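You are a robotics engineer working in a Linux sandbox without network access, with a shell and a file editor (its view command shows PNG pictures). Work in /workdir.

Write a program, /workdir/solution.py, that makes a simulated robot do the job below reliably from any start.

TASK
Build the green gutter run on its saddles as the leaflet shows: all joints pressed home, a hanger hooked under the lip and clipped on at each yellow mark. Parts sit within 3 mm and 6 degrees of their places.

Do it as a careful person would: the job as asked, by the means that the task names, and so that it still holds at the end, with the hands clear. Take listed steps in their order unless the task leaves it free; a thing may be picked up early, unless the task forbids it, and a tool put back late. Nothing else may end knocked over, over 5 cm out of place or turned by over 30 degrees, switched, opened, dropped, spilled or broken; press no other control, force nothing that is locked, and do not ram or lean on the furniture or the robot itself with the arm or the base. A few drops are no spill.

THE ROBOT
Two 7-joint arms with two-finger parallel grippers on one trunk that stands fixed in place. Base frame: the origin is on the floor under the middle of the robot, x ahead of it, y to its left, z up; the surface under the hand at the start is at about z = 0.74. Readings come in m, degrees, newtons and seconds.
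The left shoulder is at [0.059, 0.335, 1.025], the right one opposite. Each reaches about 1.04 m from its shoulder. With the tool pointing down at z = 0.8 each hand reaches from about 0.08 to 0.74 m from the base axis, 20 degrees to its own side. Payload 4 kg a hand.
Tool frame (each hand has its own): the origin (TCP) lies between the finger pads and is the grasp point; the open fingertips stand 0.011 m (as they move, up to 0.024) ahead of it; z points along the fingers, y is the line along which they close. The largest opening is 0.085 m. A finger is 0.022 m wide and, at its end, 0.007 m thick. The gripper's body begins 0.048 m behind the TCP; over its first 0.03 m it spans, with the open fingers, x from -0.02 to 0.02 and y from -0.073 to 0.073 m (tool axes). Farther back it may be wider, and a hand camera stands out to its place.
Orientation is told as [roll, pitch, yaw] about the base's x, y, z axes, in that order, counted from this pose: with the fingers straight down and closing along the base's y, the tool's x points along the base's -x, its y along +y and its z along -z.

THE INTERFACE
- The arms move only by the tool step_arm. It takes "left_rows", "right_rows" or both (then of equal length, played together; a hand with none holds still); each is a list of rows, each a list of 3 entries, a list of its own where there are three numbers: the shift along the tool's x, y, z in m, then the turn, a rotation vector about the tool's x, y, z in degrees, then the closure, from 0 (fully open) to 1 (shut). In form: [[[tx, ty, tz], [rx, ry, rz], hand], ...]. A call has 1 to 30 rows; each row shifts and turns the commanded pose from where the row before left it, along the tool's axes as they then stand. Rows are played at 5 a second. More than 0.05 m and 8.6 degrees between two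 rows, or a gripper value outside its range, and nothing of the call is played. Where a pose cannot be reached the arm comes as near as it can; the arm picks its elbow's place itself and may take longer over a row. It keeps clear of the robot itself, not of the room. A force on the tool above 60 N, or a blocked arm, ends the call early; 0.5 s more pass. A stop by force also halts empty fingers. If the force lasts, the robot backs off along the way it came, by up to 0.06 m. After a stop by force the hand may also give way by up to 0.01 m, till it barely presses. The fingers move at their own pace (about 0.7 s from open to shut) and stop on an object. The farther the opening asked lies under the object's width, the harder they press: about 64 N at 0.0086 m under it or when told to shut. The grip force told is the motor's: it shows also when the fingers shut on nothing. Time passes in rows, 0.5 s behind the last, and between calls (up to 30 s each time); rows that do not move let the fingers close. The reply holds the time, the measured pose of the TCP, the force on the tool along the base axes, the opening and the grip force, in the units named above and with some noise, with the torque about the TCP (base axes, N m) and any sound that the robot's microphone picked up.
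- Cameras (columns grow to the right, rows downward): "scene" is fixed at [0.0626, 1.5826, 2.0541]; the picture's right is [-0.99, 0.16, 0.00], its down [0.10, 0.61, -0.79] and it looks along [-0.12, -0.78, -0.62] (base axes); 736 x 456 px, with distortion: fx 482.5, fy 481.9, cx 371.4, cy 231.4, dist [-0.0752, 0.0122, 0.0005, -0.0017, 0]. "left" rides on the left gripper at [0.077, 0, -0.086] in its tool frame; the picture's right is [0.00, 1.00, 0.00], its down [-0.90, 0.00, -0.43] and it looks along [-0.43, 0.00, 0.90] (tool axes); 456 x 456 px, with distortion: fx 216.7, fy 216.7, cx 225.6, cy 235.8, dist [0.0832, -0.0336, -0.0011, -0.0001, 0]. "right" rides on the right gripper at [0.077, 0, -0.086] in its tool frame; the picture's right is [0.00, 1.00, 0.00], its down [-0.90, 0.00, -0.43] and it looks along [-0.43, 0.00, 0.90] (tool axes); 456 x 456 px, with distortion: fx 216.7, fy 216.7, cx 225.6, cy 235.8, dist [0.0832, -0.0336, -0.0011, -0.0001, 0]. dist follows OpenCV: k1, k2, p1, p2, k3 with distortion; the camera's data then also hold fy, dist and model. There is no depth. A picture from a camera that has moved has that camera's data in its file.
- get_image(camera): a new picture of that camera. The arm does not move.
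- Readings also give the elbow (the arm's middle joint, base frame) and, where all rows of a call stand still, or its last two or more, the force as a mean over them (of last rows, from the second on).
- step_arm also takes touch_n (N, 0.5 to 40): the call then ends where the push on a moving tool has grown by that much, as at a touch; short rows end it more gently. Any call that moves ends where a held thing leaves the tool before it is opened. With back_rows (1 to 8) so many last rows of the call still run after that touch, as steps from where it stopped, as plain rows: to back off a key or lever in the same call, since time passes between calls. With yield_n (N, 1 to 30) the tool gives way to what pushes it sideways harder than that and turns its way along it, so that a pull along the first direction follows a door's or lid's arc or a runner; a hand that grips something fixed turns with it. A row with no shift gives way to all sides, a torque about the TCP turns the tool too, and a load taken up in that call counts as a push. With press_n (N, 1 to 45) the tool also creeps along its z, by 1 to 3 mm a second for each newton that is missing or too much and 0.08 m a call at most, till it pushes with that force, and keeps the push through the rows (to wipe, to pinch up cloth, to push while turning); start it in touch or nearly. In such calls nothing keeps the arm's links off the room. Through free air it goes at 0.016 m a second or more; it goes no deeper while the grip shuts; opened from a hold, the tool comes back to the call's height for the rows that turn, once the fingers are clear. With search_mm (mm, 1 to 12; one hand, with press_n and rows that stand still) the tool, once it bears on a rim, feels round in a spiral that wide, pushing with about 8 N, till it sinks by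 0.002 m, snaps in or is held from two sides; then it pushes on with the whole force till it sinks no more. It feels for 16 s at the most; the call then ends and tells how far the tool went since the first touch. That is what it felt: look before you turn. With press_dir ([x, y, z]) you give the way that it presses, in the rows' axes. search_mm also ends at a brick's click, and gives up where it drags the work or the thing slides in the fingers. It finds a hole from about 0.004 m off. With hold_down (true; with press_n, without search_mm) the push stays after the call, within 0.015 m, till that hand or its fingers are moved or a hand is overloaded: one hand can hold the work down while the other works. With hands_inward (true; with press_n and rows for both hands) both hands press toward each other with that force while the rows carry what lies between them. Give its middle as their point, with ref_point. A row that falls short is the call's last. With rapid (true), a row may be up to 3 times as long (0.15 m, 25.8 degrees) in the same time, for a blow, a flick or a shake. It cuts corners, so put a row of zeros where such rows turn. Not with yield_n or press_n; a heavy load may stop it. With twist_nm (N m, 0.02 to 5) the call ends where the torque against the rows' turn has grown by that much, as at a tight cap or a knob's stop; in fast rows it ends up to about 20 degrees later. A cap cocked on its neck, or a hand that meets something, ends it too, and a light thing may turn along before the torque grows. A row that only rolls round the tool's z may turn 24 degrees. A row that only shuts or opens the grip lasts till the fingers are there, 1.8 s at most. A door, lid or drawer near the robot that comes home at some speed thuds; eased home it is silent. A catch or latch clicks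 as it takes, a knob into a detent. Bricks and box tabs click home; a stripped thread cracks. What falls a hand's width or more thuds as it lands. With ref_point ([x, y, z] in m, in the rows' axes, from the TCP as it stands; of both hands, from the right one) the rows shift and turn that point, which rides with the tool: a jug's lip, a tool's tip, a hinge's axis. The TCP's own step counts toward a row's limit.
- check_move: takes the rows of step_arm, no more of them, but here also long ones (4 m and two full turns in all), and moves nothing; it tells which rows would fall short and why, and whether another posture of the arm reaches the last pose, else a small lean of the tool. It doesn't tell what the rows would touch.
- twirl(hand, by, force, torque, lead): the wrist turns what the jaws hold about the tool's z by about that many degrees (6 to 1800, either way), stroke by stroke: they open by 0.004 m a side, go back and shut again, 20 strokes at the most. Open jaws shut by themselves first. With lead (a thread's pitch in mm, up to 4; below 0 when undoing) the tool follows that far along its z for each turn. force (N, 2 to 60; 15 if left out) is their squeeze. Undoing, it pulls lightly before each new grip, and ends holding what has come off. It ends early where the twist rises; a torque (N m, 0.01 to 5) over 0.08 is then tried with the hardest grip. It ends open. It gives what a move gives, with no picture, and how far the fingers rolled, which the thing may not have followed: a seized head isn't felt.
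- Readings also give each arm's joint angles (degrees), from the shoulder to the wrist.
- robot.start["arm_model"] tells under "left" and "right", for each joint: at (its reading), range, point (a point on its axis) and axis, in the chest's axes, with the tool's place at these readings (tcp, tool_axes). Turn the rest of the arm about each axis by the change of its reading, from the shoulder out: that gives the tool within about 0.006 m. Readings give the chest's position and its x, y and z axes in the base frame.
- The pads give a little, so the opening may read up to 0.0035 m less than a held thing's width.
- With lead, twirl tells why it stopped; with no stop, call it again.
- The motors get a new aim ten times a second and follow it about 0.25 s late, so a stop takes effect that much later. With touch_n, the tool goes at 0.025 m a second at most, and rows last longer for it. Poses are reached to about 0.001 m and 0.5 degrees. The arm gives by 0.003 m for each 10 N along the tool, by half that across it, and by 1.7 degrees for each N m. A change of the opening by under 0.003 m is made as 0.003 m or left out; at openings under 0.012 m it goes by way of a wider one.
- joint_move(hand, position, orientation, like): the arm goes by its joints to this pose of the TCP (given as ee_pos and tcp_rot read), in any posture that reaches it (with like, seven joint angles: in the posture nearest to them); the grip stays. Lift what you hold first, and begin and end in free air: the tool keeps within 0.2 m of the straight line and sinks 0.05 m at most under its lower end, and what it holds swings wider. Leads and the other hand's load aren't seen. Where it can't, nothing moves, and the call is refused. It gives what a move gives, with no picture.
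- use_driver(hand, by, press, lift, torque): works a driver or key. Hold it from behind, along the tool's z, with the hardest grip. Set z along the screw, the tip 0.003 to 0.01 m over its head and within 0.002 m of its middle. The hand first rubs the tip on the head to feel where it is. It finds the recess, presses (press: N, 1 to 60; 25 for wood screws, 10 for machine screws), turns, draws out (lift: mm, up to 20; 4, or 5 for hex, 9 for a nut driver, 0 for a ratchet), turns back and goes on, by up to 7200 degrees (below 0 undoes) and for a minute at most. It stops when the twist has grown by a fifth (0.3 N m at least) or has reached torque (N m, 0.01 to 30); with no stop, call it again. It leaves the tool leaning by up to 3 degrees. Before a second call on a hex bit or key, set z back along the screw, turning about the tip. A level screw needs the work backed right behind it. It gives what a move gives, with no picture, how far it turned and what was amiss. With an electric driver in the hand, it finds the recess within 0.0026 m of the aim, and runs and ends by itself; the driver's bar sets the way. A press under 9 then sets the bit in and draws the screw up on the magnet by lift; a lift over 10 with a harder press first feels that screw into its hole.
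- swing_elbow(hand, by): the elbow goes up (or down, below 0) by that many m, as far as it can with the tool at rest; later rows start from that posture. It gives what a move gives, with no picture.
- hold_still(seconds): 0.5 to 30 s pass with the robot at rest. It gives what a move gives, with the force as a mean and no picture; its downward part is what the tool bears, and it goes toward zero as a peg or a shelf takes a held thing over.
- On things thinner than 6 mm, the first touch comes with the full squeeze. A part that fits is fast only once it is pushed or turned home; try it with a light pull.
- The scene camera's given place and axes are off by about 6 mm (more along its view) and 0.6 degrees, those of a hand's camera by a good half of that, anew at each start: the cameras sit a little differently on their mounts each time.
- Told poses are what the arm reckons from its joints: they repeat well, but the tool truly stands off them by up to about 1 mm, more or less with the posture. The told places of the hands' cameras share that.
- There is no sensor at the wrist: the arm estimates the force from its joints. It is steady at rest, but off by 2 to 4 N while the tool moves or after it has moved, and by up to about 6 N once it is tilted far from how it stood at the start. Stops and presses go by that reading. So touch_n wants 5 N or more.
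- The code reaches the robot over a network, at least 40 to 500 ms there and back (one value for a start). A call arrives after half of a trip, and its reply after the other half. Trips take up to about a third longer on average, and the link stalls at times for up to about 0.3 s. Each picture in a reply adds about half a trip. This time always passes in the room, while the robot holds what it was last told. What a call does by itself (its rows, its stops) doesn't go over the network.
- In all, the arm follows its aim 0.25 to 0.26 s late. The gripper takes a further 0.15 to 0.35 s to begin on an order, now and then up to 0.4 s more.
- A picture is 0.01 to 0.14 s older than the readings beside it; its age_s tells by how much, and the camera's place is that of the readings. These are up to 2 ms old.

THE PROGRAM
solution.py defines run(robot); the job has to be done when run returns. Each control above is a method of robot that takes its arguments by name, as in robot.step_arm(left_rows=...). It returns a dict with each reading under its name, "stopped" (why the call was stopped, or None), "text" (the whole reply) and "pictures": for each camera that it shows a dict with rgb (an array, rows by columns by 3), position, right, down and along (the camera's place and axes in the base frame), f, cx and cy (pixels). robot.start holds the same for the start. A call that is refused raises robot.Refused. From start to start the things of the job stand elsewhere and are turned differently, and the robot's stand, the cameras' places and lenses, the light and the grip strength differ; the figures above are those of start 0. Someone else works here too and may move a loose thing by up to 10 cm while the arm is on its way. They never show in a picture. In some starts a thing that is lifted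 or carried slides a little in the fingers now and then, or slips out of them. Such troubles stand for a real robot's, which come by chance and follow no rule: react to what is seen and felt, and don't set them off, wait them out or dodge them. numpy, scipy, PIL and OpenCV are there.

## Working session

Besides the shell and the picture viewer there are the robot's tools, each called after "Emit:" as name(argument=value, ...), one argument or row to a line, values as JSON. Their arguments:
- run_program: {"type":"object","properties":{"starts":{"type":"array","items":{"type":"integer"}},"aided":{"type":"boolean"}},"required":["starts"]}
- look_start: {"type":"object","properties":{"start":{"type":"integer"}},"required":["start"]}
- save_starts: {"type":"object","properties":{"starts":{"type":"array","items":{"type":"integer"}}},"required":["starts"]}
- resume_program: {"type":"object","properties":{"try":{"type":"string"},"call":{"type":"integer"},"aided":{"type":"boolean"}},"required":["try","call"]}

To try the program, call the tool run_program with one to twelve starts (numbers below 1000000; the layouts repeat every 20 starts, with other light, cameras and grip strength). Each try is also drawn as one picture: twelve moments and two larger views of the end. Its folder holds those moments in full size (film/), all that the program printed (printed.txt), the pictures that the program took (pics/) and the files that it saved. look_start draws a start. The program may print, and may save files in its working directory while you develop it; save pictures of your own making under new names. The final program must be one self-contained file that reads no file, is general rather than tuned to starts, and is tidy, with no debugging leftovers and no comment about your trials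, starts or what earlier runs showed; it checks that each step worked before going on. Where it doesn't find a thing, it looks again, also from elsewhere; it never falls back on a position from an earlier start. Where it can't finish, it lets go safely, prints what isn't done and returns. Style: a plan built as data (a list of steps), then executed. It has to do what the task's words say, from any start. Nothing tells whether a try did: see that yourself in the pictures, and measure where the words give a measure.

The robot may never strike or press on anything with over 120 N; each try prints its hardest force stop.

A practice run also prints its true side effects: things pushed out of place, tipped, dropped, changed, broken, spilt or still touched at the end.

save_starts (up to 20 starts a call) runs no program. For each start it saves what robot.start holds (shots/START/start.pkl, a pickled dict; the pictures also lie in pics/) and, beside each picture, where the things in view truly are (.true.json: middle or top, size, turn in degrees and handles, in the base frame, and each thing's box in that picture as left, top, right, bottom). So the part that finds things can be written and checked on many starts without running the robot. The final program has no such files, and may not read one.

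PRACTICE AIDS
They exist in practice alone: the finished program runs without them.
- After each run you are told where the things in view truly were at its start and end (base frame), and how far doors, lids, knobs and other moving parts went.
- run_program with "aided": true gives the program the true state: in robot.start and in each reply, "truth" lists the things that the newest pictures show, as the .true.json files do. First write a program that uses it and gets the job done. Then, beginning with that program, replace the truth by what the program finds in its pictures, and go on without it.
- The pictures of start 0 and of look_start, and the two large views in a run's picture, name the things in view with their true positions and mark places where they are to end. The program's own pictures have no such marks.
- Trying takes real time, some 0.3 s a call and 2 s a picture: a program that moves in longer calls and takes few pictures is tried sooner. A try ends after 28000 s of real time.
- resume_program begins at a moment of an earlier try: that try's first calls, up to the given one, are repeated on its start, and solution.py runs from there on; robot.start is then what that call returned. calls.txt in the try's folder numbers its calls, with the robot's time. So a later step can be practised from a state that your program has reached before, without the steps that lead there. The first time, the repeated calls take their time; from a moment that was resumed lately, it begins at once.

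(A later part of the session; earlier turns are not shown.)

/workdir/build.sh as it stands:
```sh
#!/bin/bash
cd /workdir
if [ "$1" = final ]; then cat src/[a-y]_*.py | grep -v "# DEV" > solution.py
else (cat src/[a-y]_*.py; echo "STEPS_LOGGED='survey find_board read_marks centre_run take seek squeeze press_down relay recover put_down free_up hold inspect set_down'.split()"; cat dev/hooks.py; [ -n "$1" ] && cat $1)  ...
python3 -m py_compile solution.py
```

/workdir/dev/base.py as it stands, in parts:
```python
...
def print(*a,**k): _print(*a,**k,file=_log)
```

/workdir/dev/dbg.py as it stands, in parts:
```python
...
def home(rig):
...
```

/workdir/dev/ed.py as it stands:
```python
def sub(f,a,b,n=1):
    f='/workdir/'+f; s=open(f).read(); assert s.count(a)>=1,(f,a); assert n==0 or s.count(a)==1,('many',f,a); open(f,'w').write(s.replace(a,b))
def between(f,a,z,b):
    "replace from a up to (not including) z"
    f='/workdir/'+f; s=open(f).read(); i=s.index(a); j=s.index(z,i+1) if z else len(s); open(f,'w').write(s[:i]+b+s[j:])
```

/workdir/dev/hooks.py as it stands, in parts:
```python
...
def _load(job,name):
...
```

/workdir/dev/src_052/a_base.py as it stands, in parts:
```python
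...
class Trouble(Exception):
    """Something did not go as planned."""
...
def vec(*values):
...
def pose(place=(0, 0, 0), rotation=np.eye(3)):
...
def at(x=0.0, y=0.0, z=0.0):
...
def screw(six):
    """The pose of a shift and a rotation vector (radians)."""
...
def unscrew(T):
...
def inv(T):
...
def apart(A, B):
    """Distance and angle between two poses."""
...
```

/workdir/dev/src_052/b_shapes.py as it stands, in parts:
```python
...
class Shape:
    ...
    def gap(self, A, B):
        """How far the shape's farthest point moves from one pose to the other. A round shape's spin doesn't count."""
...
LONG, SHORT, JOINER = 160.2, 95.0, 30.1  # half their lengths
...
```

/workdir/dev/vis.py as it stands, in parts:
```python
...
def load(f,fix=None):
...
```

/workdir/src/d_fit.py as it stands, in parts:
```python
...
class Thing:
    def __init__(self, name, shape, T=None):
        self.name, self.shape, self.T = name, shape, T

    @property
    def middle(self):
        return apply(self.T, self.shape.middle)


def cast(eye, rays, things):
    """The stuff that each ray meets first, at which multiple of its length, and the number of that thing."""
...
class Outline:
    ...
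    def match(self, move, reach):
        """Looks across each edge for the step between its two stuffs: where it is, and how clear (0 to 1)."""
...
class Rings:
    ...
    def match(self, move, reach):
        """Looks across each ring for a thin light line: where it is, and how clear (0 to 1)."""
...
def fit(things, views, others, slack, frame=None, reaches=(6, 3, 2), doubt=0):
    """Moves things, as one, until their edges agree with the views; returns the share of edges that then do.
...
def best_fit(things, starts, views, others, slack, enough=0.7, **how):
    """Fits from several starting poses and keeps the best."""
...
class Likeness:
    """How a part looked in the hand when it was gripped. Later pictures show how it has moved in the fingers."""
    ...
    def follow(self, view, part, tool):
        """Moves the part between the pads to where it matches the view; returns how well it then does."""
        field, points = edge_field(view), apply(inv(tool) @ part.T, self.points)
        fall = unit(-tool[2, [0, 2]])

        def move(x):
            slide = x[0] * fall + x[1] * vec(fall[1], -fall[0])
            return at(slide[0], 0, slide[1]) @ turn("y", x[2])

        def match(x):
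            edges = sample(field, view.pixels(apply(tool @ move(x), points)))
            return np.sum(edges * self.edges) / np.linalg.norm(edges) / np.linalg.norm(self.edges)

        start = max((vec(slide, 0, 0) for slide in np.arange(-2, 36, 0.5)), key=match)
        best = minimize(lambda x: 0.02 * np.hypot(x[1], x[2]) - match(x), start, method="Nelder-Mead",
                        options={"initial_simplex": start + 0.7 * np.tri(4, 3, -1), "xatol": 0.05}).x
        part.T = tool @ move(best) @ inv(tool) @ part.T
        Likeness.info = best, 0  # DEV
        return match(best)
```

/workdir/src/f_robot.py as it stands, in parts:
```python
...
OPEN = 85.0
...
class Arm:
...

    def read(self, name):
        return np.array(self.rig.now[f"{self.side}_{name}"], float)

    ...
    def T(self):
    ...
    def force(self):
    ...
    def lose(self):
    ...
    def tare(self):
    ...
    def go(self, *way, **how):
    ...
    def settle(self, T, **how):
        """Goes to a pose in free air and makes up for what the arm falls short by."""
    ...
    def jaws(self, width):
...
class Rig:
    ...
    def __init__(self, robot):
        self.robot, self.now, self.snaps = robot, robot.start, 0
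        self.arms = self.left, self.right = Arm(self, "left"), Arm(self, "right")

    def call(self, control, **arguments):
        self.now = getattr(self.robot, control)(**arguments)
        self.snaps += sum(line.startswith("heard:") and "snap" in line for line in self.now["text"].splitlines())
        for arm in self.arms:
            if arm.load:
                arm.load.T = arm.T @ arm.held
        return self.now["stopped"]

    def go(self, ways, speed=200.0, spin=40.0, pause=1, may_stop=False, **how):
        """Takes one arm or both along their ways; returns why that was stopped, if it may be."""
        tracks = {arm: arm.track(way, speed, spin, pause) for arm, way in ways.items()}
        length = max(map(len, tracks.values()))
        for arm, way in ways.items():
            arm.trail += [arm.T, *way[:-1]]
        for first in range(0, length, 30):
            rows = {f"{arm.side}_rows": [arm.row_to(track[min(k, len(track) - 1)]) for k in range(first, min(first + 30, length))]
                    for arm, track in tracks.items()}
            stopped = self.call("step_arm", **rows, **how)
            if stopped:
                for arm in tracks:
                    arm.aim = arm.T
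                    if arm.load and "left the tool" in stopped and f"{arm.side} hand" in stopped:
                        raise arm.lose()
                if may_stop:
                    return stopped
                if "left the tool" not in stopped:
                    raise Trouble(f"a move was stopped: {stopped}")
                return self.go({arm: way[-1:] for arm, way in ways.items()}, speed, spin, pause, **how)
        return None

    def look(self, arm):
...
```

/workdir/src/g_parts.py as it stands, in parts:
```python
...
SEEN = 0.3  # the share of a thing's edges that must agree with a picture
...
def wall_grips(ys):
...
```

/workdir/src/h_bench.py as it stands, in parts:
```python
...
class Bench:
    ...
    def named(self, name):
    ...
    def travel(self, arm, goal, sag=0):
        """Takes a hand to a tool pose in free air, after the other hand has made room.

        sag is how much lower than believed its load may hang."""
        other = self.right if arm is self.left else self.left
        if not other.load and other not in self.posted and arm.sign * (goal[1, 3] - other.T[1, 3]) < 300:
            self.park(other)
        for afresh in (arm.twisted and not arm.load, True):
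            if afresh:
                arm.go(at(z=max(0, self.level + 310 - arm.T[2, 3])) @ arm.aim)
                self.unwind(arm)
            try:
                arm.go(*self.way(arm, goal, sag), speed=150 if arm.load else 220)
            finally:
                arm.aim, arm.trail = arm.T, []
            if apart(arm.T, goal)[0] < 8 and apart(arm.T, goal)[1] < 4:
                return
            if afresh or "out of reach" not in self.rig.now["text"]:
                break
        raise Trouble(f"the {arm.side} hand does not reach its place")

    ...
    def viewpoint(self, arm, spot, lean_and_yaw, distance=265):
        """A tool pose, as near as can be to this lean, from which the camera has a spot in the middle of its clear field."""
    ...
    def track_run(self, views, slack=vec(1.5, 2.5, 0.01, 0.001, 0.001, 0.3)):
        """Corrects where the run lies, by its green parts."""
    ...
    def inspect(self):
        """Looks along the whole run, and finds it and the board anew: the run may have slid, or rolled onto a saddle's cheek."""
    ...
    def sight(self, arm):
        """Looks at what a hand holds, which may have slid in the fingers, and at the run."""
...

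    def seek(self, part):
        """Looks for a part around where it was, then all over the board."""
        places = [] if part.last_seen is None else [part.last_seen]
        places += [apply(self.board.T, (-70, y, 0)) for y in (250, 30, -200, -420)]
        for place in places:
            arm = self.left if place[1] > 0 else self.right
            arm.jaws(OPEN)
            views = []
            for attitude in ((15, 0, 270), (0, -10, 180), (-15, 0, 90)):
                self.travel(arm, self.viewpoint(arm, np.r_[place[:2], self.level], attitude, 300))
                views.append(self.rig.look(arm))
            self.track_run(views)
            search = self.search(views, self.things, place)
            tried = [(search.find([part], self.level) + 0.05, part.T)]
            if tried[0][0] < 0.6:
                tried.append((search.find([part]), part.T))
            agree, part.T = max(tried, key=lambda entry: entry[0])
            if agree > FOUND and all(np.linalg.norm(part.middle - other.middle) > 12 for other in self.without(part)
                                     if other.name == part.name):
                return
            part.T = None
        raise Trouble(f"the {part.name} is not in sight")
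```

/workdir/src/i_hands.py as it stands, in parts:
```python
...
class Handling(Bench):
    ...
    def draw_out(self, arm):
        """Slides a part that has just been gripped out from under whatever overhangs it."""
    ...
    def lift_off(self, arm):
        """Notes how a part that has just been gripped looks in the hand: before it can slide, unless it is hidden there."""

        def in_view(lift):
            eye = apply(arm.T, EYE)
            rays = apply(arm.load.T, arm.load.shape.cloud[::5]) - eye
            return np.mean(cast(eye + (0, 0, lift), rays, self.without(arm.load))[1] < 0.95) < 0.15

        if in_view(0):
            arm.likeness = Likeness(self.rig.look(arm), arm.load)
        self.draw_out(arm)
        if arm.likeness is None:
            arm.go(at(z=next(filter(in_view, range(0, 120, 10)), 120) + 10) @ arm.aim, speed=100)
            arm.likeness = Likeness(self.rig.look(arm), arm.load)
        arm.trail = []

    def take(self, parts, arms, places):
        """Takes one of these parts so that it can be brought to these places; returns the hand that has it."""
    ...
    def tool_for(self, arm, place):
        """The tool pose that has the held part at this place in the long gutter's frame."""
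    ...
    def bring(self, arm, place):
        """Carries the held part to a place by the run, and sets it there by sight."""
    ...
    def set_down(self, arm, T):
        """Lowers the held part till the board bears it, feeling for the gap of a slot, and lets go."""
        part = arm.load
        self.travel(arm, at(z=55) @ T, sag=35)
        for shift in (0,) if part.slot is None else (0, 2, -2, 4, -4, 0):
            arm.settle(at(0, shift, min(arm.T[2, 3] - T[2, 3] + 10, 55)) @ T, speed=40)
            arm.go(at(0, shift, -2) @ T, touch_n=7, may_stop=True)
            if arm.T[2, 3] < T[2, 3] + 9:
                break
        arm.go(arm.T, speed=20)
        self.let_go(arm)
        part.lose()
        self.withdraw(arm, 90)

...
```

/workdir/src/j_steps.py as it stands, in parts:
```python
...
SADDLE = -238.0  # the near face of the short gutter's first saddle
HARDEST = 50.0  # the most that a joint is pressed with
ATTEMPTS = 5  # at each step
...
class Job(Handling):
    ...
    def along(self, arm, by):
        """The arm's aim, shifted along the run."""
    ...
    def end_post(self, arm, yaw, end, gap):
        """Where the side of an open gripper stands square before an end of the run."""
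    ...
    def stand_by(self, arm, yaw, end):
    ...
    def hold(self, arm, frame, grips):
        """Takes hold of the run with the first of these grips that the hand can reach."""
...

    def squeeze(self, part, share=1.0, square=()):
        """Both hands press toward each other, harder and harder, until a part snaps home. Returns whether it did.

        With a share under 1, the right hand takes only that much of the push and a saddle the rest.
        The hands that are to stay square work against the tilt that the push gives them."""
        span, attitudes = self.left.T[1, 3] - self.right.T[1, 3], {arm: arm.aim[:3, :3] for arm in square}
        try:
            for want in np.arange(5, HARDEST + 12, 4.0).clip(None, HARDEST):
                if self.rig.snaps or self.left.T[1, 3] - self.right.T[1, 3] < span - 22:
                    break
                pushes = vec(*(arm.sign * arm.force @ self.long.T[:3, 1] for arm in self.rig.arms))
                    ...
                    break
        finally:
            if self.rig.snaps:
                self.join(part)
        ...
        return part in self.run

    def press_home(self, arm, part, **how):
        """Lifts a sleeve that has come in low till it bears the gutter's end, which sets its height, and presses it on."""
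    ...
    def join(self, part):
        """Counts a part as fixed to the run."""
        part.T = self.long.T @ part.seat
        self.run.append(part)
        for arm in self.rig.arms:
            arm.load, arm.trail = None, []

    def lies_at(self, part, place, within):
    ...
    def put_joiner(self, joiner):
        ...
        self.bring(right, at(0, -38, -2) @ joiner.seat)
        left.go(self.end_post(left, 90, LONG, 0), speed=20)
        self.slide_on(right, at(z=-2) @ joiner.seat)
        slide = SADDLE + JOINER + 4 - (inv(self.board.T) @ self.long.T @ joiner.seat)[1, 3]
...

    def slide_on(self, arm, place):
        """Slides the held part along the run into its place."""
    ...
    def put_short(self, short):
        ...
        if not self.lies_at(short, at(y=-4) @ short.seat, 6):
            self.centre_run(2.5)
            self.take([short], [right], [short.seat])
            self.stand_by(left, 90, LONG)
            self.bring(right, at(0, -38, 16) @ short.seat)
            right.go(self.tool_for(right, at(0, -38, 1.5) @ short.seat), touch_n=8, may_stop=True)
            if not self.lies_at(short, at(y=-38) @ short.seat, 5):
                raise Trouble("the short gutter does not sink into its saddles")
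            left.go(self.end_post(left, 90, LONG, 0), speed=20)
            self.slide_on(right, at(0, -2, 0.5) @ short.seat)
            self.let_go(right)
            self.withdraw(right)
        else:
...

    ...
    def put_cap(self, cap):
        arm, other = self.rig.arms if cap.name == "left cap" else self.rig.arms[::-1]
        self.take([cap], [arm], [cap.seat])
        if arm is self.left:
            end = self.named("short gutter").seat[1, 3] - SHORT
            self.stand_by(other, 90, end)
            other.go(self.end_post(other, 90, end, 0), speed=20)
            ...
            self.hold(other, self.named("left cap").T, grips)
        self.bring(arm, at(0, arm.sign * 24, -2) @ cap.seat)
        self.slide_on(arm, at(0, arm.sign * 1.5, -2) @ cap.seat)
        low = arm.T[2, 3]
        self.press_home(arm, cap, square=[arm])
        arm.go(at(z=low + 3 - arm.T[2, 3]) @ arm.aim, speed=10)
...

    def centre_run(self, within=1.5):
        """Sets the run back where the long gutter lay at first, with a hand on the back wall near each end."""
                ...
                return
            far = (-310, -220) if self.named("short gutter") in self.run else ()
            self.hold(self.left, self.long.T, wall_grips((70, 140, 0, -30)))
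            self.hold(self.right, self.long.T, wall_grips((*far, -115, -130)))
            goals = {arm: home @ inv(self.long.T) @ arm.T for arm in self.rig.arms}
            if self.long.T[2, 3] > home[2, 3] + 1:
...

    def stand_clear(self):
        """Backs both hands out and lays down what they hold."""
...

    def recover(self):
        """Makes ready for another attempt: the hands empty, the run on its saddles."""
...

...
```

View /workdir/pics/m.png

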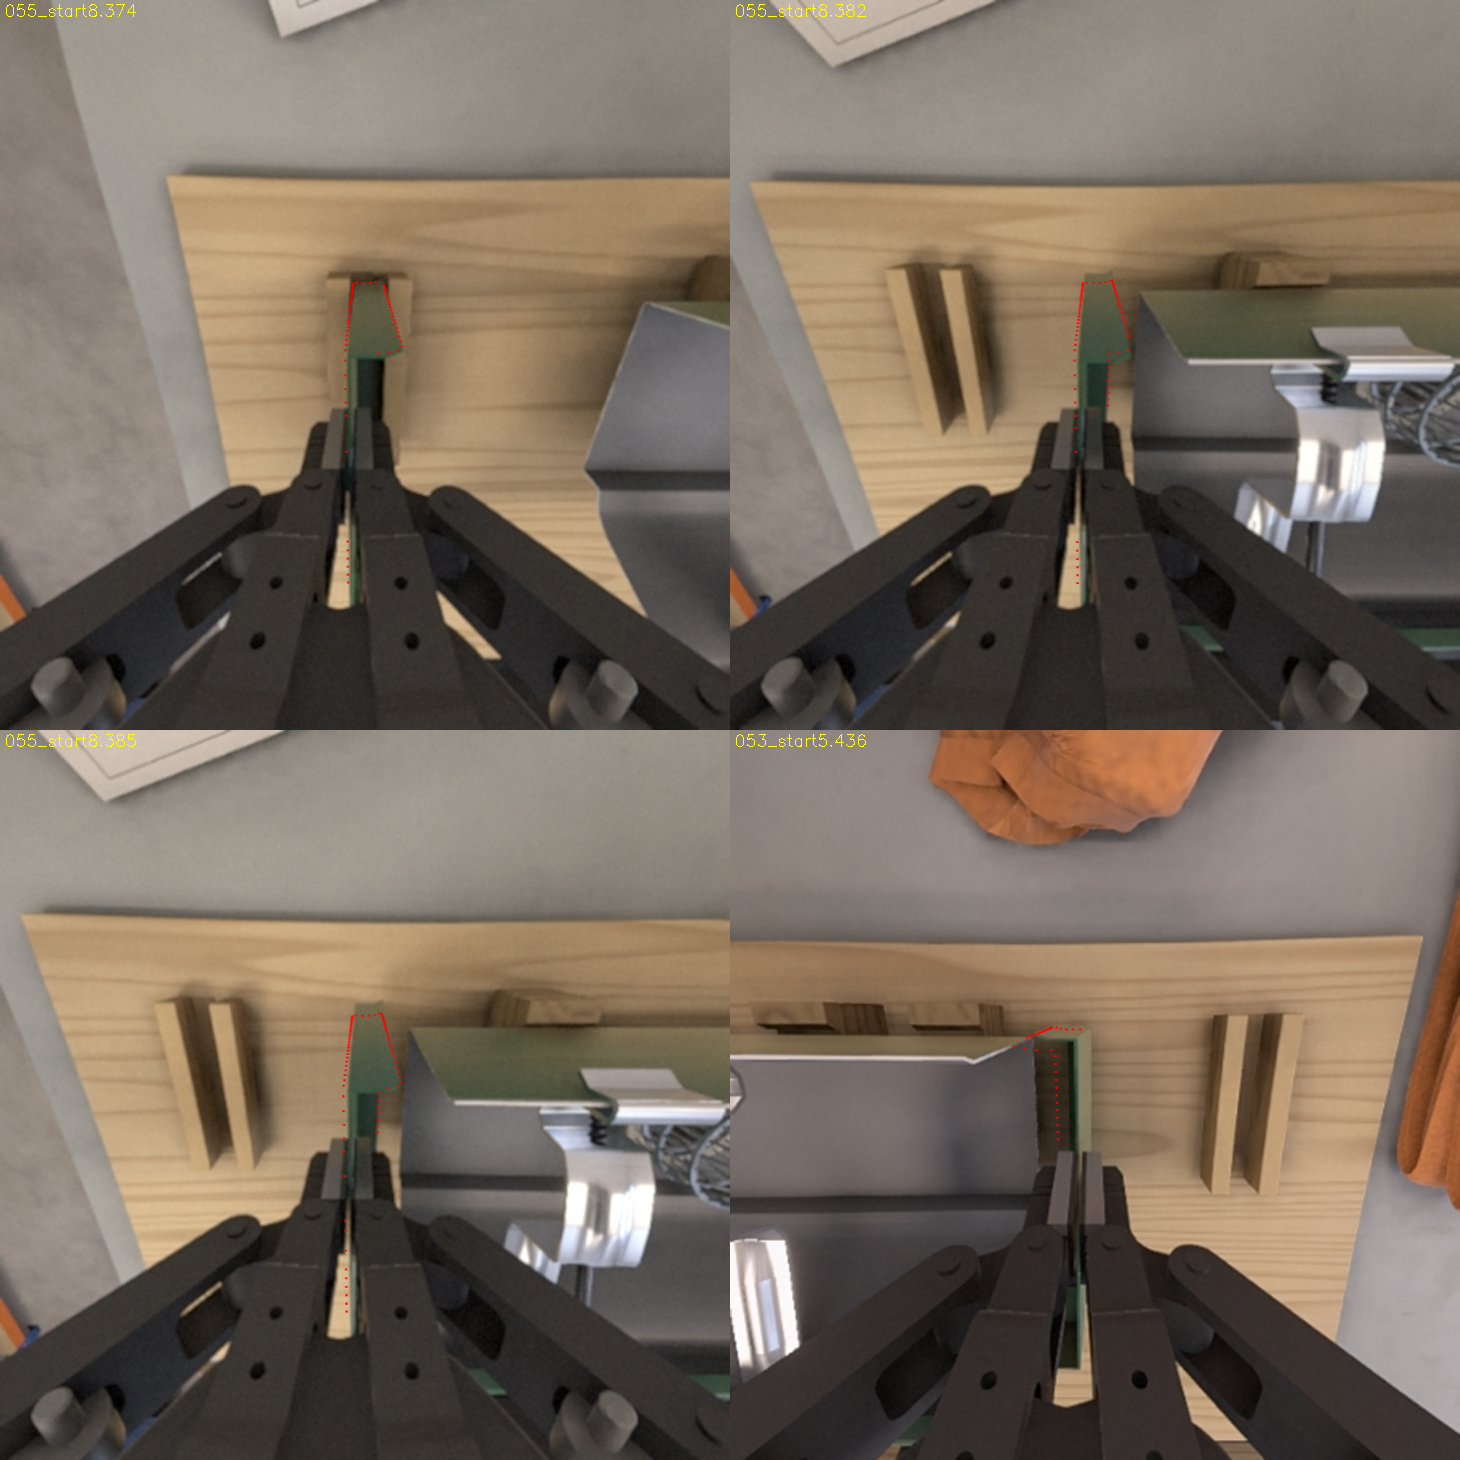

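```bash
cd /workdir; grep -h -o "heard:.*" runs/0[3-5]*/log.txt | sed -E 's/[0-9.]+//g' | cut -c1-60 | sort | uniq -c | sort -rn | head -20; grep -n "pop" runs/*/log.txt | cut -c1-230; python3 dev/snaps.py 05 2>/dev/null | tail -20 | cut -c1-220
```

```text
     70 heard: snap
      2 heard: snap | stops so far: 
      2 heard: pop
      1 heard: thud
runs/055_start15/log.txt:109:#74 [170] R[  64.2 -112.8   69.9][ 14.8   0.6 270.3] F[0 0 0] w3.2 d0.8  heard: pop
runs/055_start8/log.txt:160:#110 [232] R[  64.6 -126.5   69.3][  0.1   0.2 270.1] F[3 1 1] w5.6 d1.1  heard: pop
050_start21 
051_start22 joiner: 33/19d28/17>36/23d30/20 | short: 30/29d25/24>33/33d29/28 | outlet: 18d14>22d17 | left cap: 15/15d12/12>18/19d16/15 | right cap: 19/20d17/18>23/23d21/21
051_start24 joiner: 23/14d17/9>25/18d20/11 | short: 31/28d24/24>33/34d28/28 | outlet: 15d10>19d13 | left cap: 23/24d19/19>27/28d22/23 | right cap: 12/12d10/10>15/16d13/13
052_start24 
053_start3 joiner: 32/18d26/12>35/20d28/15 | short: 24/26d20/20>29/29d24/24 | outlet: 24d18>28d21 | left cap: 15/14d13/12>19/19d16/15 | right cap: 12/11d9/9>16/16d12/12
053_start4 joiner: 38/22d33/16>40/25d36/19 | short: 30/32d23/24>34/36d27/27 | outlet: 21d14>26d17 | left cap: 6/7d4/6>10/12d7/9 | right cap: 20/20d14/15>23/23d17/18
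053_start5 joiner: 19/12d15/7>22/15d17/9 | short: 22/24d18/17>26/27d22/20 | outlet: 20d13>25d16 | left cap: 10/13d10/8>13/17d13/12 | right cap: 15/16d13/13>20/19d17/16
053_start6 joiner: 32/18d24/11>35/21d26/13 | short: 25/21d15/16>29/25d19/20 | outlet: 34d22>40d24 | left cap: 15/17d13/12>19/21d16/14 | right cap: 12/13d9/8>16/15d12/10
055_start12 joiner: 23/16d19/11>27/18d21/13 | short: 25/27d20/20>29/31d23/24
055_start14 joiner: 18/13d13/8>20/16d15/10 | short: 32/31d21/22>38/37d25/26 | outlet: 21d13>26d15 | left cap: 12/13d9/8>14/16d11/11 | right cap: 12/13d9/10>15/16d12/12
055_start15 joiner: 19/12d13/8>23/14d16/9
055_start8 joiner: 40/21d32/16>42/26d34/18 | short: 43/46d37/37>3/2d41/39 | outlet: 35d24>39d28 | left cap: 14/16d12/12>16/20d15/16 | right cap: 21/18d16/17>26/23d20/20
```

```bash
cd /workdir; python3 - <<'E'
import glob,re,numpy as np
np.set_printoptions(suppress=True,precision=0,linewidth=200)
for f in sorted(glob.glob('runs/055*/joints.txt')):
    for side in ('left','right'):
        J=np.array([[float(x) for x in re.findall(r'\[([^\]]*)\]',l)[0].split()] for l in open(f) if side in l])
        print(f.split('/')[1],side,J.min(0),J.max(0))
import pickle
d=pickle.load(open(glob.glob('shots/*/start.pkl')[0],'rb')); print([j['range'] for j in d['arm_model']['left']['joints']] if 'joints' in d['arm_model']['left'] else d['arm_model']['left'])
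E
for s in 8 12 14 15; do tail -1 runs/055_start$s/log.txt | cut -c1-100; grep -c look runs/055_start$s/log.txt; grep "^---" runs/055_start$s/log.txt | tail -1; done
```

```text
055_start12 left [ -17.    1.  -40.   38.  -17.   -5. -130.] [ 54.  60.  37. 111.  35. 114.  90.]
055_start12 right [ -60.    1.  -51.   24.   -5.  -10. -128.] [ 52.  68.  31. 118.  63. 114.  82.]
055_start14 left [ -38.    1.  -36.   41.  -17.  -74. -162.] [ 75.  49.  79. 140. 143. 114.  98.]
055_start14 right [ -54.    1.  -60.   40.   -2.   14. -146.] [ 48.  57.  15. 129. 123. 114.  72.]
055_start15 left [ -44.    1.  -47.   40.  -21.   23. -114.] [ 59.  54.  38. 128.  40. 114. 119.]
055_start15 right [ -42.    1.  -78.   40.   -2.   40. -150.] [ 43.  68.   3. 123.  50. 114.  60.]
055_start8 left [ -44.    1.  -47.   40.  -24.  -13. -124.] [ 61.  59.  50. 130.  49. 114.  90.]
055_start8 right [ -49.    1.  -67.   32.  -11.  -76. -165.] [ 66.  68.  72. 126. 142. 114.  80.]
{'at': [7.61, 18.9, -29.47, 77.42, 9.18, 86.03, 143.64], 'range': [[-175.0, 175.0], [-126.0, 126.0], [-175.0, 175.0], [2.0, 145.0], [-175.0, 175.0], [-117.0, 117.0], [-175.0, 175.0]], 'point': [[0.06, 0.33, -0.1284], [0.0607, 0.3353, 0.0], [0.1291, 0.3326, 0.199], [0.193, 0.3185, 0.3991], [0.3567, 0.19, 0.3857], [0.4417, 0.1272, 0.3784], [0.4416, 0.127, 0.2109]], 'axis': [[0.0, 0.0, -1.0], [0.1324, 0.9912, 0.0], [0.321, -0.0429, 0.9461], [0.5767, 0.8013, -0.1593], [0.8032, -0.5917, -0.0691], [0.5932, 0.8051, -0.0002], [0.0, -0.0003, -1.0]], 'slides': [False, False, False, False, False, False, False], 'tcp': [0.4416, 0.127, 0.0689], 'tool_axes': [[-1.0, 0.0003, 0.0], [0.0003, 1.0, -0.0003], [0.0, -0.0003, -1.0]]}
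     fit 0.50 n1008  long gutter [ 1.6  0.1 44.7] [ 0.  -0.   0.1] moved[-0.7  0.1 -0. ] err[ 0.6  2
122
--- inspect [] real 1421
#428 [746] L[-180.    17.1  121.9][ -0.2 -10.3 180. ] F[ 0  0 -2] w84.8 d0.9  
117
--- set_down ['left'] real 886
     fit 0.68 n1071  long gutter [ 1.8  0.  43.9] [-0.   0.   0.2] moved[-0.3  0.1 -0. ] err[ 0.8 -1
82
--- inspect [] real 805
#295 [572] R[-102.6 -300.6  123.2][  0.1   0.  270. ] F[0 0 1] w84.8 d0.5  
92
--- set_down ['right'] real 651
```

```bash
cd /workdir; cp -r src dev/src_055; cat > /tmp/e.py <<'E'
exec(open('/workdir/dev/ed.py').read())
# pops
sub('src/f_robot.py','''        self.robot, self.now, self.snaps = robot, robot.start, 0
''','''        self.robot, self.now = robot, robot.start
        self.snaps = self.pops = 0  # how often a joint has been heard to go home, and to come apart
''')
sub('src/f_robot.py','''        self.snaps += sum(line.startswith("heard:") and "snap" in line for line in self.now["text"].splitlines())
''','''        heard = "".join(line for line in self.now["text"].splitlines() if line.startswith("heard:"))
        self.snaps, self.pops = self.snaps + heard.count("snap"), self.pops + heard.count("pop")
''')
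sub('src/f_robot.py','''        length = max(map(len, tracks.values()))
''','''        length, pops = max(map(len, tracks.values())), self.pops
''')
sub('src/f_robot.py','''            stopped = self.call("step_arm", **rows, **how)
''','''            stopped = self.call("step_arm", **rows, **how)
            if self.pops > pops:
                raise Trouble("a joint has come apart")
''')
sub('src/f_robot.py','''    def read(self, name):
''','''    @property
    def other(self):
        return self.rig.right if self is self.rig.left else self.rig.left

    def read(self, name):
''')
sub('src/h_bench.py','''        other = self.right if arm is self.left else self.left
''','''        other = arm.other
''')
# likeness
sub('src/d_fit.py','''start = max((vec(slide, 0, 0) for slide in np.arange(-2, 36, 0.5)), key=match)''','''start = max((vec(slide, 0, 0) for slide in np.arange(-2, 22, 0.5)), key=lambda x: match(x) - 0.006 * x[0])''')
sub('src/j_steps.py','''        arm.go(arm.T, speed=20)
        self.sight(arm)
        if not self.lies_at(part, part.seat, 13):''','''        arm.go(arm.T, speed=20)
        if not self.lies_at(part, part.seat, 13):''')
# caps
sub('src/h_bench.py','''    def seek(self, part):
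''','''    def sight_across(self, arm):
        """Lets the other hand look at a held cap, which the hand's own camera sees only edge on."""
        cap, other = arm.load, arm.other
        other.jaws(OPEN)
        self.travel(other, self.viewpoint(other, cap.middle, (40 * arm.sign, 0, 180), 290))
        views, before = [self.rig.look(other)], cap.T
        self.track_run(views)
        starts = [[at(z=-slide) @ before] for slide in (0, 7, 15, 28)]
        agree = best_fit([cap], starts, views, self.things, vec(3, 0.2, 4, 0.2, 4, 0.2), reaches=(9, 5, 3, 2))
        if agree < SEEN:
            cap.T = before
            raise Trouble(f"the {cap.name} is not seen in the hand")
        arm.held = inv(arm.T) @ cap.T
        if cap.shape.gap(before, cap.T) > 16:
            raise Trouble(f"the {cap.name} has slid too far in the fingers")

    def seek(self, part):
''')
between('src/j_steps.py','''        arm, other = self.rig.arms if cap.name''','''        if arm is self.left:
            end =''','''        arm, other = self.rig.arms if cap.name == "left cap" else self.rig.arms[::-1]
        self.take([cap], [arm], [cap.seat])
        self.travel(arm, self.tool_for(arm, at(0, arm.sign * 35, 25) @ cap.seat))
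        self.sight_across(arm)
''')
sub('src/j_steps.py','''        self.bring(arm, at(0, arm.sign * 24, -2) @ cap.seat)
''','''        arm.settle(self.tool_for(arm, at(0, arm.sign * 22, -2) @ cap.seat), speed=40, spin=10)
        arm.tare()
''')
# short gutter
between('src/j_steps.py','''            self.centre_run(2.5)
''','''            left.go(self.end_post(left, 90, LONG, 0), speed=20)
            self.slide_on(right, at(0, -2, 0.5)''','''            self.take([short], [right], [short.seat])
            self.stand_by(left, 90, LONG)
            astray = inv(self.board.T @ self.home) @ self.long.T
            saddled = inv(astray) @ at(y=astray[1, 3] - 38) @ short.seat
            self.bring(right, at(z=16) @ saddled)
            right.go(self.tool_for(right, at(z=1.5) @ saddled), touch_n=8, may_stop=True)
            if not self.lies_at(short, saddled, 5):
                raise Trouble("the short gutter does not sink into its saddles")
            right.go(self.tool_for(right, at(0, -36, 1) @ short.seat), speed=20)
''')
sub('src/j_steps.py','''            far = (-310, -220) if self.named("short gutter") in self.run else ()
            self.hold(self.left, self.long.T, wall_grips((70, 140, 0, -30)))
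            self.hold(self.right, self.long.T, wall_grips((*far, -115, -130)))
''','''            far = (-310, -225) if self.named("short gutter") in self.run else ()
            self.hold(self.left, self.long.T, wall_grips((70, 0, -30) if far else (140, 70, 0)))
            self.hold(self.right, self.long.T, wall_grips(far or (-95,)))
''')
between('src/j_steps.py','''    def recover(self):''',None,'''    def count_losses(self):
        """After a joint has come apart: finds the part that has to be put on again."""
        views = self.inspect()
        ends = [part for part in self.run[1:] if part.slot is not None]
        gone = [cap for cap in ends if fit([cap], views, self.things, vec(1, 1, 1, 1, 1, 1)) < SEEN]
        for part in gone or [part for part in self.run if part.name in ("joiner", "short gutter")][-1:]:
            self.run.remove(part)
            part.lose()
        self.rig.snaps = self.rig.pops = 0

    def recover(self):
        """Makes ready for another attempt: the hands empty, the run on its saddles."""
        self.stand_clear()
        if self.rig.pops:
            self.count_losses()
        if self.home is not None:
            self.centre_run(6)


@dataclass
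class Step:
    what: str
    action: Callable
    part: str = None  # the part that it puts on the run
    number: int = None  # which hanger
    failures: int = 0
    finished: bool = False

    def done(self, job):
        if self.part is None:
            return self.finished
        return sum(part.name == self.part for part in job.run) > (self.number or 0)

    def carry_out(self, job):
        arguments = [] if self.part is None else [job.named(self.part) if self.number is None else self.number]
        self.action(job, *arguments)
        self.finished = True


def plan():
    return [Step("find the board and the parts", Job.survey),
            Step("press the joiner onto the long gutter", Job.put_joiner, "joiner"),
            Step("press the short gutter into the joiner", Job.put_short, "short gutter"),
            Step("find the yellow marks", Job.read_marks),
            *(Step(f"hook and clip on hanger {number + 1}", Job.put_hanger, "hanger", number) for number in range(3)),
            Step("press the outlet into its hole", Job.put_outlet, "outlet"),
            Step("set the strainer into the outlet", Job.put_strainer, "strainer"),
            Step("press on the left cap", Job.put_cap, "left cap"),
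            Step("press on the right cap", Job.put_cap, "right cap"),
            Step("set the run in its place on the saddles", Job.centre_run)]


def execute(job, steps):
    """Carries out the steps in their order; after a trouble it goes on with the first one that is not done."""
    troubled, refused = False, job.rig.robot.Refused
    while todo := [step for step in steps if not step.done(job)]:
        step = todo[0]
        if step.failures == ATTEMPTS:
            with suppress(Trouble, refused):
                job.stand_clear()
            print("not done:", "; ".join(step.what for step in todo))
            return
        try:
            if troubled:
                job.recover()
            else:
                step.carry_out(job)
            troubled = False
        except (Trouble, refused) as trouble:
            print(f"{step.what}: {trouble}")
            troubled = True
            step.failures += 1
    print("the gutter run is built")


def run(robot):
    execute(Job(robot), plan())
''')
sub('src/j_steps.py','''        self.run.append(part)
        for arm in self.rig.arms:''','''        self.run.append(part)
        self.rig.snaps = 0
        for arm in self.rig.arms:''')
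sub('src/i_hands.py','''        if in_view(0):
            arm.likeness = Likeness(self.rig.look(arm), arm.load)
        self.draw_out(arm)
        if arm.likeness is None:
''','''        wanted = arm.load.slot is None  # a cap is looked at by the other hand
        if wanted and in_view(0):
            arm.likeness = Likeness(self.rig.look(arm), arm.load)
        self.draw_out(arm)
        if wanted and arm.likeness is None:
''')
E
python3 /tmp/e.py; grep -n "snaps" src/*.py; grep -B3 -A12 "heard: snap" runs/055_start14/log.txt | grep -n "snap\|===" | cut -c1-170
```

```text
src/f_robot.py:164:        self.snaps = self.pops = 0  # how often a joint has been heard to go home, and to come apart
src/f_robot.py:170:        self.snaps, self.pops = self.snaps + heard.count("snap"), self.pops + heard.count("pop")
src/j_steps.py:60:        """Both hands press toward each other, harder and harder, until a part snaps home. Returns whether it did.
src/j_steps.py:67:                if self.rig.snaps or self.left.T[1, 3] - self.right.T[1, 3] < span - 22:
src/j_steps.py:77:            if self.rig.snaps:
src/j_steps.py:93:            if self.rig.snaps or arm.force[2] > most or arm.creep(at(z=-step) @ arm.aim, speed=25, may_stop=True):
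src/j_steps.py:96:        return self.rig.snaps > 0
src/j_steps.py:102:        self.rig.snaps = 0
src/j_steps.py:321:        self.rig.snaps = self.rig.pops = 0
4:#47 [122] L[ 10.8 129.9  -6.4][-0.7 -0.1 89.5] F[ 3 20  0] w85.2 d14.8 R[ -62.9 -217.8   94.6][ -0.9  -0.2 269.8] F[  0 -16   1] w1.9 d9.7  heard: snap
10:=== press the short gutter into the joiner (state 52)
21:#94 [203] L[  9.2 173.9  -5.8][-1.1 -0.1 89.1] F[-2 38  2] w85.2 d25.0 R[  10.8 -363.4   -5.7][  0.8  -0.1 270.2] F[  0 -37   3] w85.2 d25.9  heard: snap
25:=== find the yellow marks (state 97)
31:=== hook and clip on hanger 1 (state 99)
38:#230 [412] L[25.2 17.9 26. ][ -0.   -0.1 179.3] F[-2  1 26] w45.1 d15.4  heard: snap
41:=== set the strainer into the outlet (state 232)
55:#282 [492] L[ 23.4 156.6  77.7][  0.3   0.3 180. ] F[-2 14 -2] w2.4 d11.3 R[   9.9 -370.4   -5.3][ 0.8  0.1 90.4] F[ -2 -16   2] w85.2 d10.8  heard: snap
61:=== press on the right cap (state 287)
72:#314 [541] L[ 17.1 155.2  77.1][  0.6   0.1 180. ] F[-3 15  3] w2.9 d12.2 R[  21.7 -359.2   76.1][ -0.3   0.3 179.8] F[  0 -16  -2] w2.4 d12.2  heard: snap
78:=== set the run in its place on the saddles (state 319)
```

```bash
cd /workdir; cat > /tmp/x.py <<'E'
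def run(robot):
    job=Job(robot); _load(job,'/workdir/runs/055_start14/s097.pkl')
    left,right=job.rig.arms
    job.stand_by(left,90,LONG); left.go(job.end_post(left,90,LONG,0),speed=20)
    job.stand_by(right,270,-352); right.go(job.end_post(right,270,-352,0),speed=20)
    def show(tag):
        print(tag,job.rig.now['text'][:400].replace('\n',' | ')); print('   ',left.force.round(1),right.force.round(1),[round(apart(a.T,a.aim)[0],1) for a in (left,right)])
    job.rig.go({a:[job.along(a,-a.sign*30)] for a in (left,right)},speed=15,pause=2,may_stop=True); show('30')
    job.rig.go({a:[job.along(a,-a.sign*25)] for a in (left,right)},speed=125,pause=3,may_stop=True); show('jab')
    job.rig.go({a:[a.T] for a in (left,right)},speed=40,pause=2,may_stop=True); show('rel')
    z=[[[0,0,0],[0,0,0],0.0]]*25
    try:
        job.rig.call('step_arm',left_rows=z,right_rows=z,press_n=45,press_dir=[1,0,0]); show('press')
    except robot.Refused as e: print('refused',e)
    job.rig.call('hold_still',seconds=0.5); show('after')
    try:
        job.rig.call('step_arm',left_rows=z,right_rows=z,press_n=45,hands_inward=True); show('inward')
    except robot.Refused as e: print('refused',e)
    job.rig.call('hold_still',seconds=0.5); show('after')
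E
./build.sh /tmp/x.py
```

```text
(no output)
```

Emit:
resume_program(
  try="055_start14",
  call=97,
  aided=true,
)

```text
start 14: the program ran to its end; ended at 245 s after 17 calls; force stops 0; side effects: run long is still touched; run short is still touched; picture: runs/056_start14/film.png
truly, at the start (base frame, m): long green gutter middle [0.57, 0.1, 0.833], turned -90.0 degrees; hidden hanger middle [0.407, 0.09, 0.773], turned -90.0 degrees; hidden hanger middle [0.407, 0.015, 0.773], turned -90.0 degrees; hidden hanger middle [0.407, -0.06, 0.773], turned -90.0 degrees; wire leaf strainer middle [0.336, 0.33, 0.789], turned 131.0 degrees; green slip joiner middle [0.407, -0.156, 0.799], turned 0.0 degrees; short green gutter middle [0.407, -0.33, 0.797], turned 0.0 degrees; green left-hand end cap middle [0.572, 0.368, 0.8], turned -180.0 degrees; green right-hand end cap middle [0.572, -0.365, 0.8], turned 0.0 degrees; drop outlet middle [0.45, 0.236, 0.768], turned -51.0 degrees; gutter kit board middle [0.5, 0.0, 0.768], turned -90.0 degrees
truly, at the end (base frame, m): long green gutter middle [0.573, 0.102, 0.833], turned -90.0 degrees; hidden hanger middle [0.407, 0.015, 0.773], turned -90.0 degrees; hidden hanger middle [0.407, -0.06, 0.773], turned -90.0 degrees; wire leaf strainer middle [0.336, 0.33, 0.789], turned 131.0 degrees; green slip joiner middle [0.573, -0.059, 0.831], turned 0.0 degrees; short green gutter middle [0.573, -0.156, 0.833], turned 0.0 degrees; green left-hand end cap middle [0.572, 0.368, 0.8], turned -180.0 degrees; green right-hand end cap middle [0.572, -0.365, 0.8], turned 0.0 degrees; drop outlet middle [0.45, 0.236, 0.768], turned -51.0 degrees; orange crew t-shirt middle [0.833, -0.302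, 0.784], its own corners (two of the hem, then the upper outer ends) [[0.927, -0.294, 0.743], [0.823, -0.321, 0.742], [0.914, -0.173, 0.752], [0.902, -0.362, 0.741]], the middle of its top edge [0.723, -0.27, 0.744], 12% lying open; gutter kit board middle [0.5, 0.0, 0.768], turned -90.0 degrees; folded crew t-shirt middle [0.716, -0.609, 0.749], turned -91.0 degrees; folded crew t-shirt middle [0.699, -0.614, 0.769], turned -89.0 degrees; gutter leaflet middle [0.924, 0.112, 0.873], turned -74.0 degrees
ft_ee_pos: [0.5823, 0.2752, 0.7822] | left_tcp_rot: [-0.5, -0.2, 89.5] | left_wrist_force: [-0.3, 0.0, 0.7] | left_mean force: [-0.24, -0.2, 0.46] | left_torque: [0.17, -0.06, 0.06] | left_gripper_width: 0.0852 | left_grasp_force: 0.1 | left_joint angles: [-5.1, 48.0, -18.7, 89.1, 19.8, 45.8, 68.9] | left_elbow: [0.3689, 0.3629, 1.3081] | right_ee_pos: [0.5797, -0.2646, 0.7819] | right_tcp_rot: [-0.3, 
    [-0.9 -0.8 -1.5] [-2.  -1.5 -0.2] [np.float64(0.5), np.float64(0.3)]
press clock: 236.5 | left_ee_pos: [0.5823, 0.2744, 0.7819] | left_tcp_rot: [-0.5, 1.0, 89.8] | left_wrist_force: [-6.2, 45.3, 4.4] | left_mean force: [-4.12, 39.64, 4.68] | left_torque: [-1.63, -0.53, -0.82] | left_gripper_width: 0.0852 | left_grasp_force: 0.0 | left_joint angles: [-6.2, 48.2, -19.6, 89.1, 19.1, 45.4, 69.5] | left_elbow: [0.3702, 0.3689, 1.307] | right_ee_pos: [0.5797, -0.2635, 0.7818] | right_tcp_rot: [-0.4
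    [-6.8 44.5  2.2] [ -4.2 -47.8   3.5] [np.float64(0.4), np.float64(0.8)]
after clock: 237.7 | left_ee_pos: [0.5824, 0.2744, 0.7819] | left_tcp_rot: [-0.5, 1.0, 89.8] | left_wrist_force: [-5.6, 44.9, 4.4] | left_mean force: [-5.42, 45.47, 5.11] | left_torque: [-1.67, -0.4, -0.78] | left_gripper_width: 0.0852 | left_grasp_force: 0.0 | left_joint angles: [-6.2, 48.1, -19.6, 89.2, 19.2, 45.4, 69.5] | left_elbow: [0.3702, 0.3689, 1.307] | right_ee_pos: [0.5797, -0.2635, 0.7818] | right_tcp_rot: [-0.4,
    [-6.2 44.1  2.2] [ -4.5 -47.6   3.8] [np.float64(0.4), np.float64(0.8)]
inward clock: 243.4 | left_ee_pos: [0.5825, 0.2746, 0.7819] | left_tcp_rot: [-0.6, 1.0, 89.8] | left_wrist_force: [-2.7, 45.4, 5.9] | left_mean force: [-4.34, 44.58, 5.62] | left_torque: [-1.46, 0.35, -0.81] | left_gripper_width: 0.0852 | left_grasp_force: 0.0 | left_joint angles: [-6.2, 48.1, -19.6, 89.2, 19.2, 45.3, 69.5] | left_elbow: [0.369, 0.369, 1.3071] | right_ee_pos: [0.5797, -0.2633, 0.7818] | right_tcp_rot: [-0.4, 
    [-3.3 44.6  3.7] [ -4.8 -47.4   3.7] [np.float64(0.4), np.float64(1.0)]
after clock: 244.7 | left_ee_pos: [0.5824, 0.2746, 0.7819] | left_tcp_rot: [-0.6, 1.0, 89.8] | left_wrist_force: [-5.0, 45.8, 6.9] | left_mean force: [-3.85, 45.57, 6.1] | left_torque: [-1.52, -0.28, -0.89] | left_gripper_width: 0.0852 | left_grasp_force: 0.1 | left_joint angles: [-6.2, 48.1, -19.6, 89.2, 19.2, 45.3, 69.5] | left_elbow: [0.3691, 0.37, 1.3068] | right_ee_pos: [0.5797, -0.2633, 0.7818] | right_tcp_rot: [-0.4, 
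    [-5.6 45.   4.7] [ -3.7 -47.3   2.8] [np.float64(0.3), np.float64(1.0)]
```

```bash
cd /workdir; head -6 runs/056_start14/printed.txt | cut -c1-700; cat runs/056_start14/log.txt | tail -9 | cut -c1-330; tail -12 runs/056_start14/calls.txt | cut -c1-300
```

```text
30 clock: 227.3 | left_ee_pos: [0.5814, 0.274, 0.782] | left_tcp_rot: [-0.1, 0.7, 89.7] | left_wrist_force: [-2.0, 30.7, 3.1] | left_mean force: [-1.88, 30.91, 2.66] | left_torque: [-1.33, -0.25, -0.7] | left_gripper_width: 0.0852 | left_grasp_force: 0.0 | left_joint angles: [-5.9, 48.2, -19.4, 88.9, 19.1, 46.0, 69.5] | left_elbow: [0.3699, 0.3679, 1.307] | right_ee_pos: [0.5816, -0.2636, 0.7815] | right_tcp_rot: [-0.1, 0
    [-2.6 29.9  0.9] [ -2.4 -31.8   2. ] [np.float64(22.8), np.float64(22.5)]
jab clock: 229.5 | left_ee_pos: [0.5822, 0.2747, 0.7821] | left_tcp_rot: [-0.5, 0.5, 89.4] | left_wrist_force: [-1.0, -0.6, 1.8] | left_mean force: [-10.22, 52.92, 8.23] | left_torque: [0.23, -0.22, 0.06] | left_gripper_width: 0.0852 | left_grasp_force: 0.0 | left_joint angles: [-5.7, 48.0, -19.2, 89.2, 19.4, 45.6, 69.5] | left_elbow: [0.3691, 0.367, 1.3079] | right_ee_pos: [0.5796, -0.2643, 0.782] | right_tcp_rot: [-0.2, 
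    [-1.6 -1.4 -0.4] [-1.5 -0.8  0.2] [np.float64(0.0), np.float64(0.0)]
rel clock: 230.8 | left_ee_pos: [0.5823, 0.2752, 0.7822] | left_tcp_rot: [-0.5, -0.2, 89.5] | left_wrist_force: [-0.3, 0.0, 0.7] | left_mean force: [-0.24, -0.2, 0.46] | left_torque: [0.17, -0.06, 0.06] | left_gripper_width: 0.0852 | left_grasp_force: 0.1 | left_joint angles: [-5.1, 48.0, -18.7, 89.1, 19.8, 45.8, 68.9] | left_elbow: [0.3689, 0.3629, 1.3081] | right_ee_pos: [0.5797, -0.2646, 0.7819] | right_tcp_rot: [-0.3, 
    [-0.9 -0.8 -1.5] [-2.  -1.5 -0.2] [np.float64(0.5), np.float64(0.3)]
#9 [222] R[  11.4 -380.2   -6.5][  0.1  -0.  269.8] F[ 1  2 -1] w85.2 d0.6  
#10 [224] R[  11.5 -371.6   -6. ][  0.1  -0.  269.8] F[ 0 -1 -1] w85.2 d0.5  
#11 [227] L[ 11.4 174.   -6. ][-0.7 -0.1 89.7] F[-3 30  1] w85.2 d22.8 R[  11.6 -363.6   -6.5][  0.9   0.1 270.3] F[ -2 -32   2] w85.2 d22.5  
#12 [230] L[ 12.2 174.7  -5.9][-0.5 -0.5 89.4] F[-2 -1  0] w85.2 d48.5 R[   9.6 -364.3   -6. ][  0.5   0.2 270.4] F[-2 -1  0] w85.2 d48.2 stopped in row 5 (left hand): the arm was blocked (hand on something outside); the command 
#13 [231] L[ 12.3 175.2  -5.8][ 0.2 -0.5 89.5] F[-1 -1 -2] w85.2 d0.5 R[   9.7 -364.6   -6.1][ -0.1   0.3 270.3] F[-2 -2  0] w85.2 d0.3  
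#14 [236] L[ 12.3 174.4  -6.1][-1.  -0.5 89.8] F[-7 44  2] w85.2 d0.4 R[   9.7 -363.5   -6.2][  0.8   0.4 270.8] F[ -4 -48   4] w85.2 d0.8  
#15 [238]  
#16 [243] L[ 12.5 174.6  -6.1][-1.  -0.6 89.8] F[-3 45  4] w85.2 d0.4 R[   9.7 -363.3   -6.2][  0.8   0.4 270.8] F[ -5 -47   4] w85.2 d1.0  
#17 [245]  
103 217.7 s step_arm
104 217.9 s get_image
105 220.4 s step_arm
106 222.5 s step_arm
107 224.0 s step_arm
108 227.3 s step_arm
109 229.5 s step_arm
110 230.8 s step_arm
111 236.5 s step_arm
112 237.7 s hold_still
113 243.4 s step_arm
114 244.7 s hold_still
```

```bash
cd /workdir; cat > /tmp/e.py <<'E'
exec(open('/workdir/dev/ed.py').read())
between('src/j_steps.py','''    def squeeze(self, part''','''        finally:
            if self.rig.snaps:''','''    def squeeze(self, part, share=1.0, square=(), most=HARDEST):
        """Both hands press toward each other, harder and harder, until a part snaps home. Returns whether it did.

        With a share under 1, the right hand takes only that much of the push and a saddle the rest.
        The hands that are to stay square work against the tilt that the push gives them."""
        arms, attitudes = self.rig.arms, {arm: arm.aim[:3, :3] for arm in square}
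        span = self.left.T[1, 3] - self.right.T[1, 3]
        try:
            for want in range(5, most + 1, 4):
                if self.rig.snaps or self.left.T[1, 3] - self.right.T[1, 3] < span - 22:
                    break
                pushes = vec(*(arm.sign * arm.force @ self.long.T[:3, 1] for arm in arms))
                steps = (0.7 * (want * vec(1, share) - (pushes if share < 1 else pushes.mean()))).clip(-3, 4)
                # An arm that lags far behind its aim soon counts as blocked, so the last push is a brief one.
                last = most == HARDEST and (want > most - 4 or max(apart(arm.T, arm.aim)[0] for arm in arms) > 32)
                if last:
                    steps = max(most - pushes[0], 8) * vec(1, share ** 0.5)
                goals = {arm: self.along(arm, -arm.sign * step) for arm, step in zip(arms, steps.clip(None, 20))}
                for arm, attitude in attitudes.items():
                    goals[arm] = goals[arm] @ screw(0.7 * unscrew(pose(rotation=arm.T[:3, :3].T @ attitude)))
                if self.rig.go({arm: [T] for arm, T in goals.items()}, speed=100 if last else 15, pause=2, may_stop=True) or last:
                    break
''')
sub('src/j_steps.py','HARDEST = 50.0  #','HARDEST = 54  #')
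sub('src/j_steps.py','self.press_home(arm, cap, square=[arm])','self.press_home(arm, cap, square=[arm], most=45)')
E
python3 /tmp/e.py; ./build.sh
```

```text
(no output)
```

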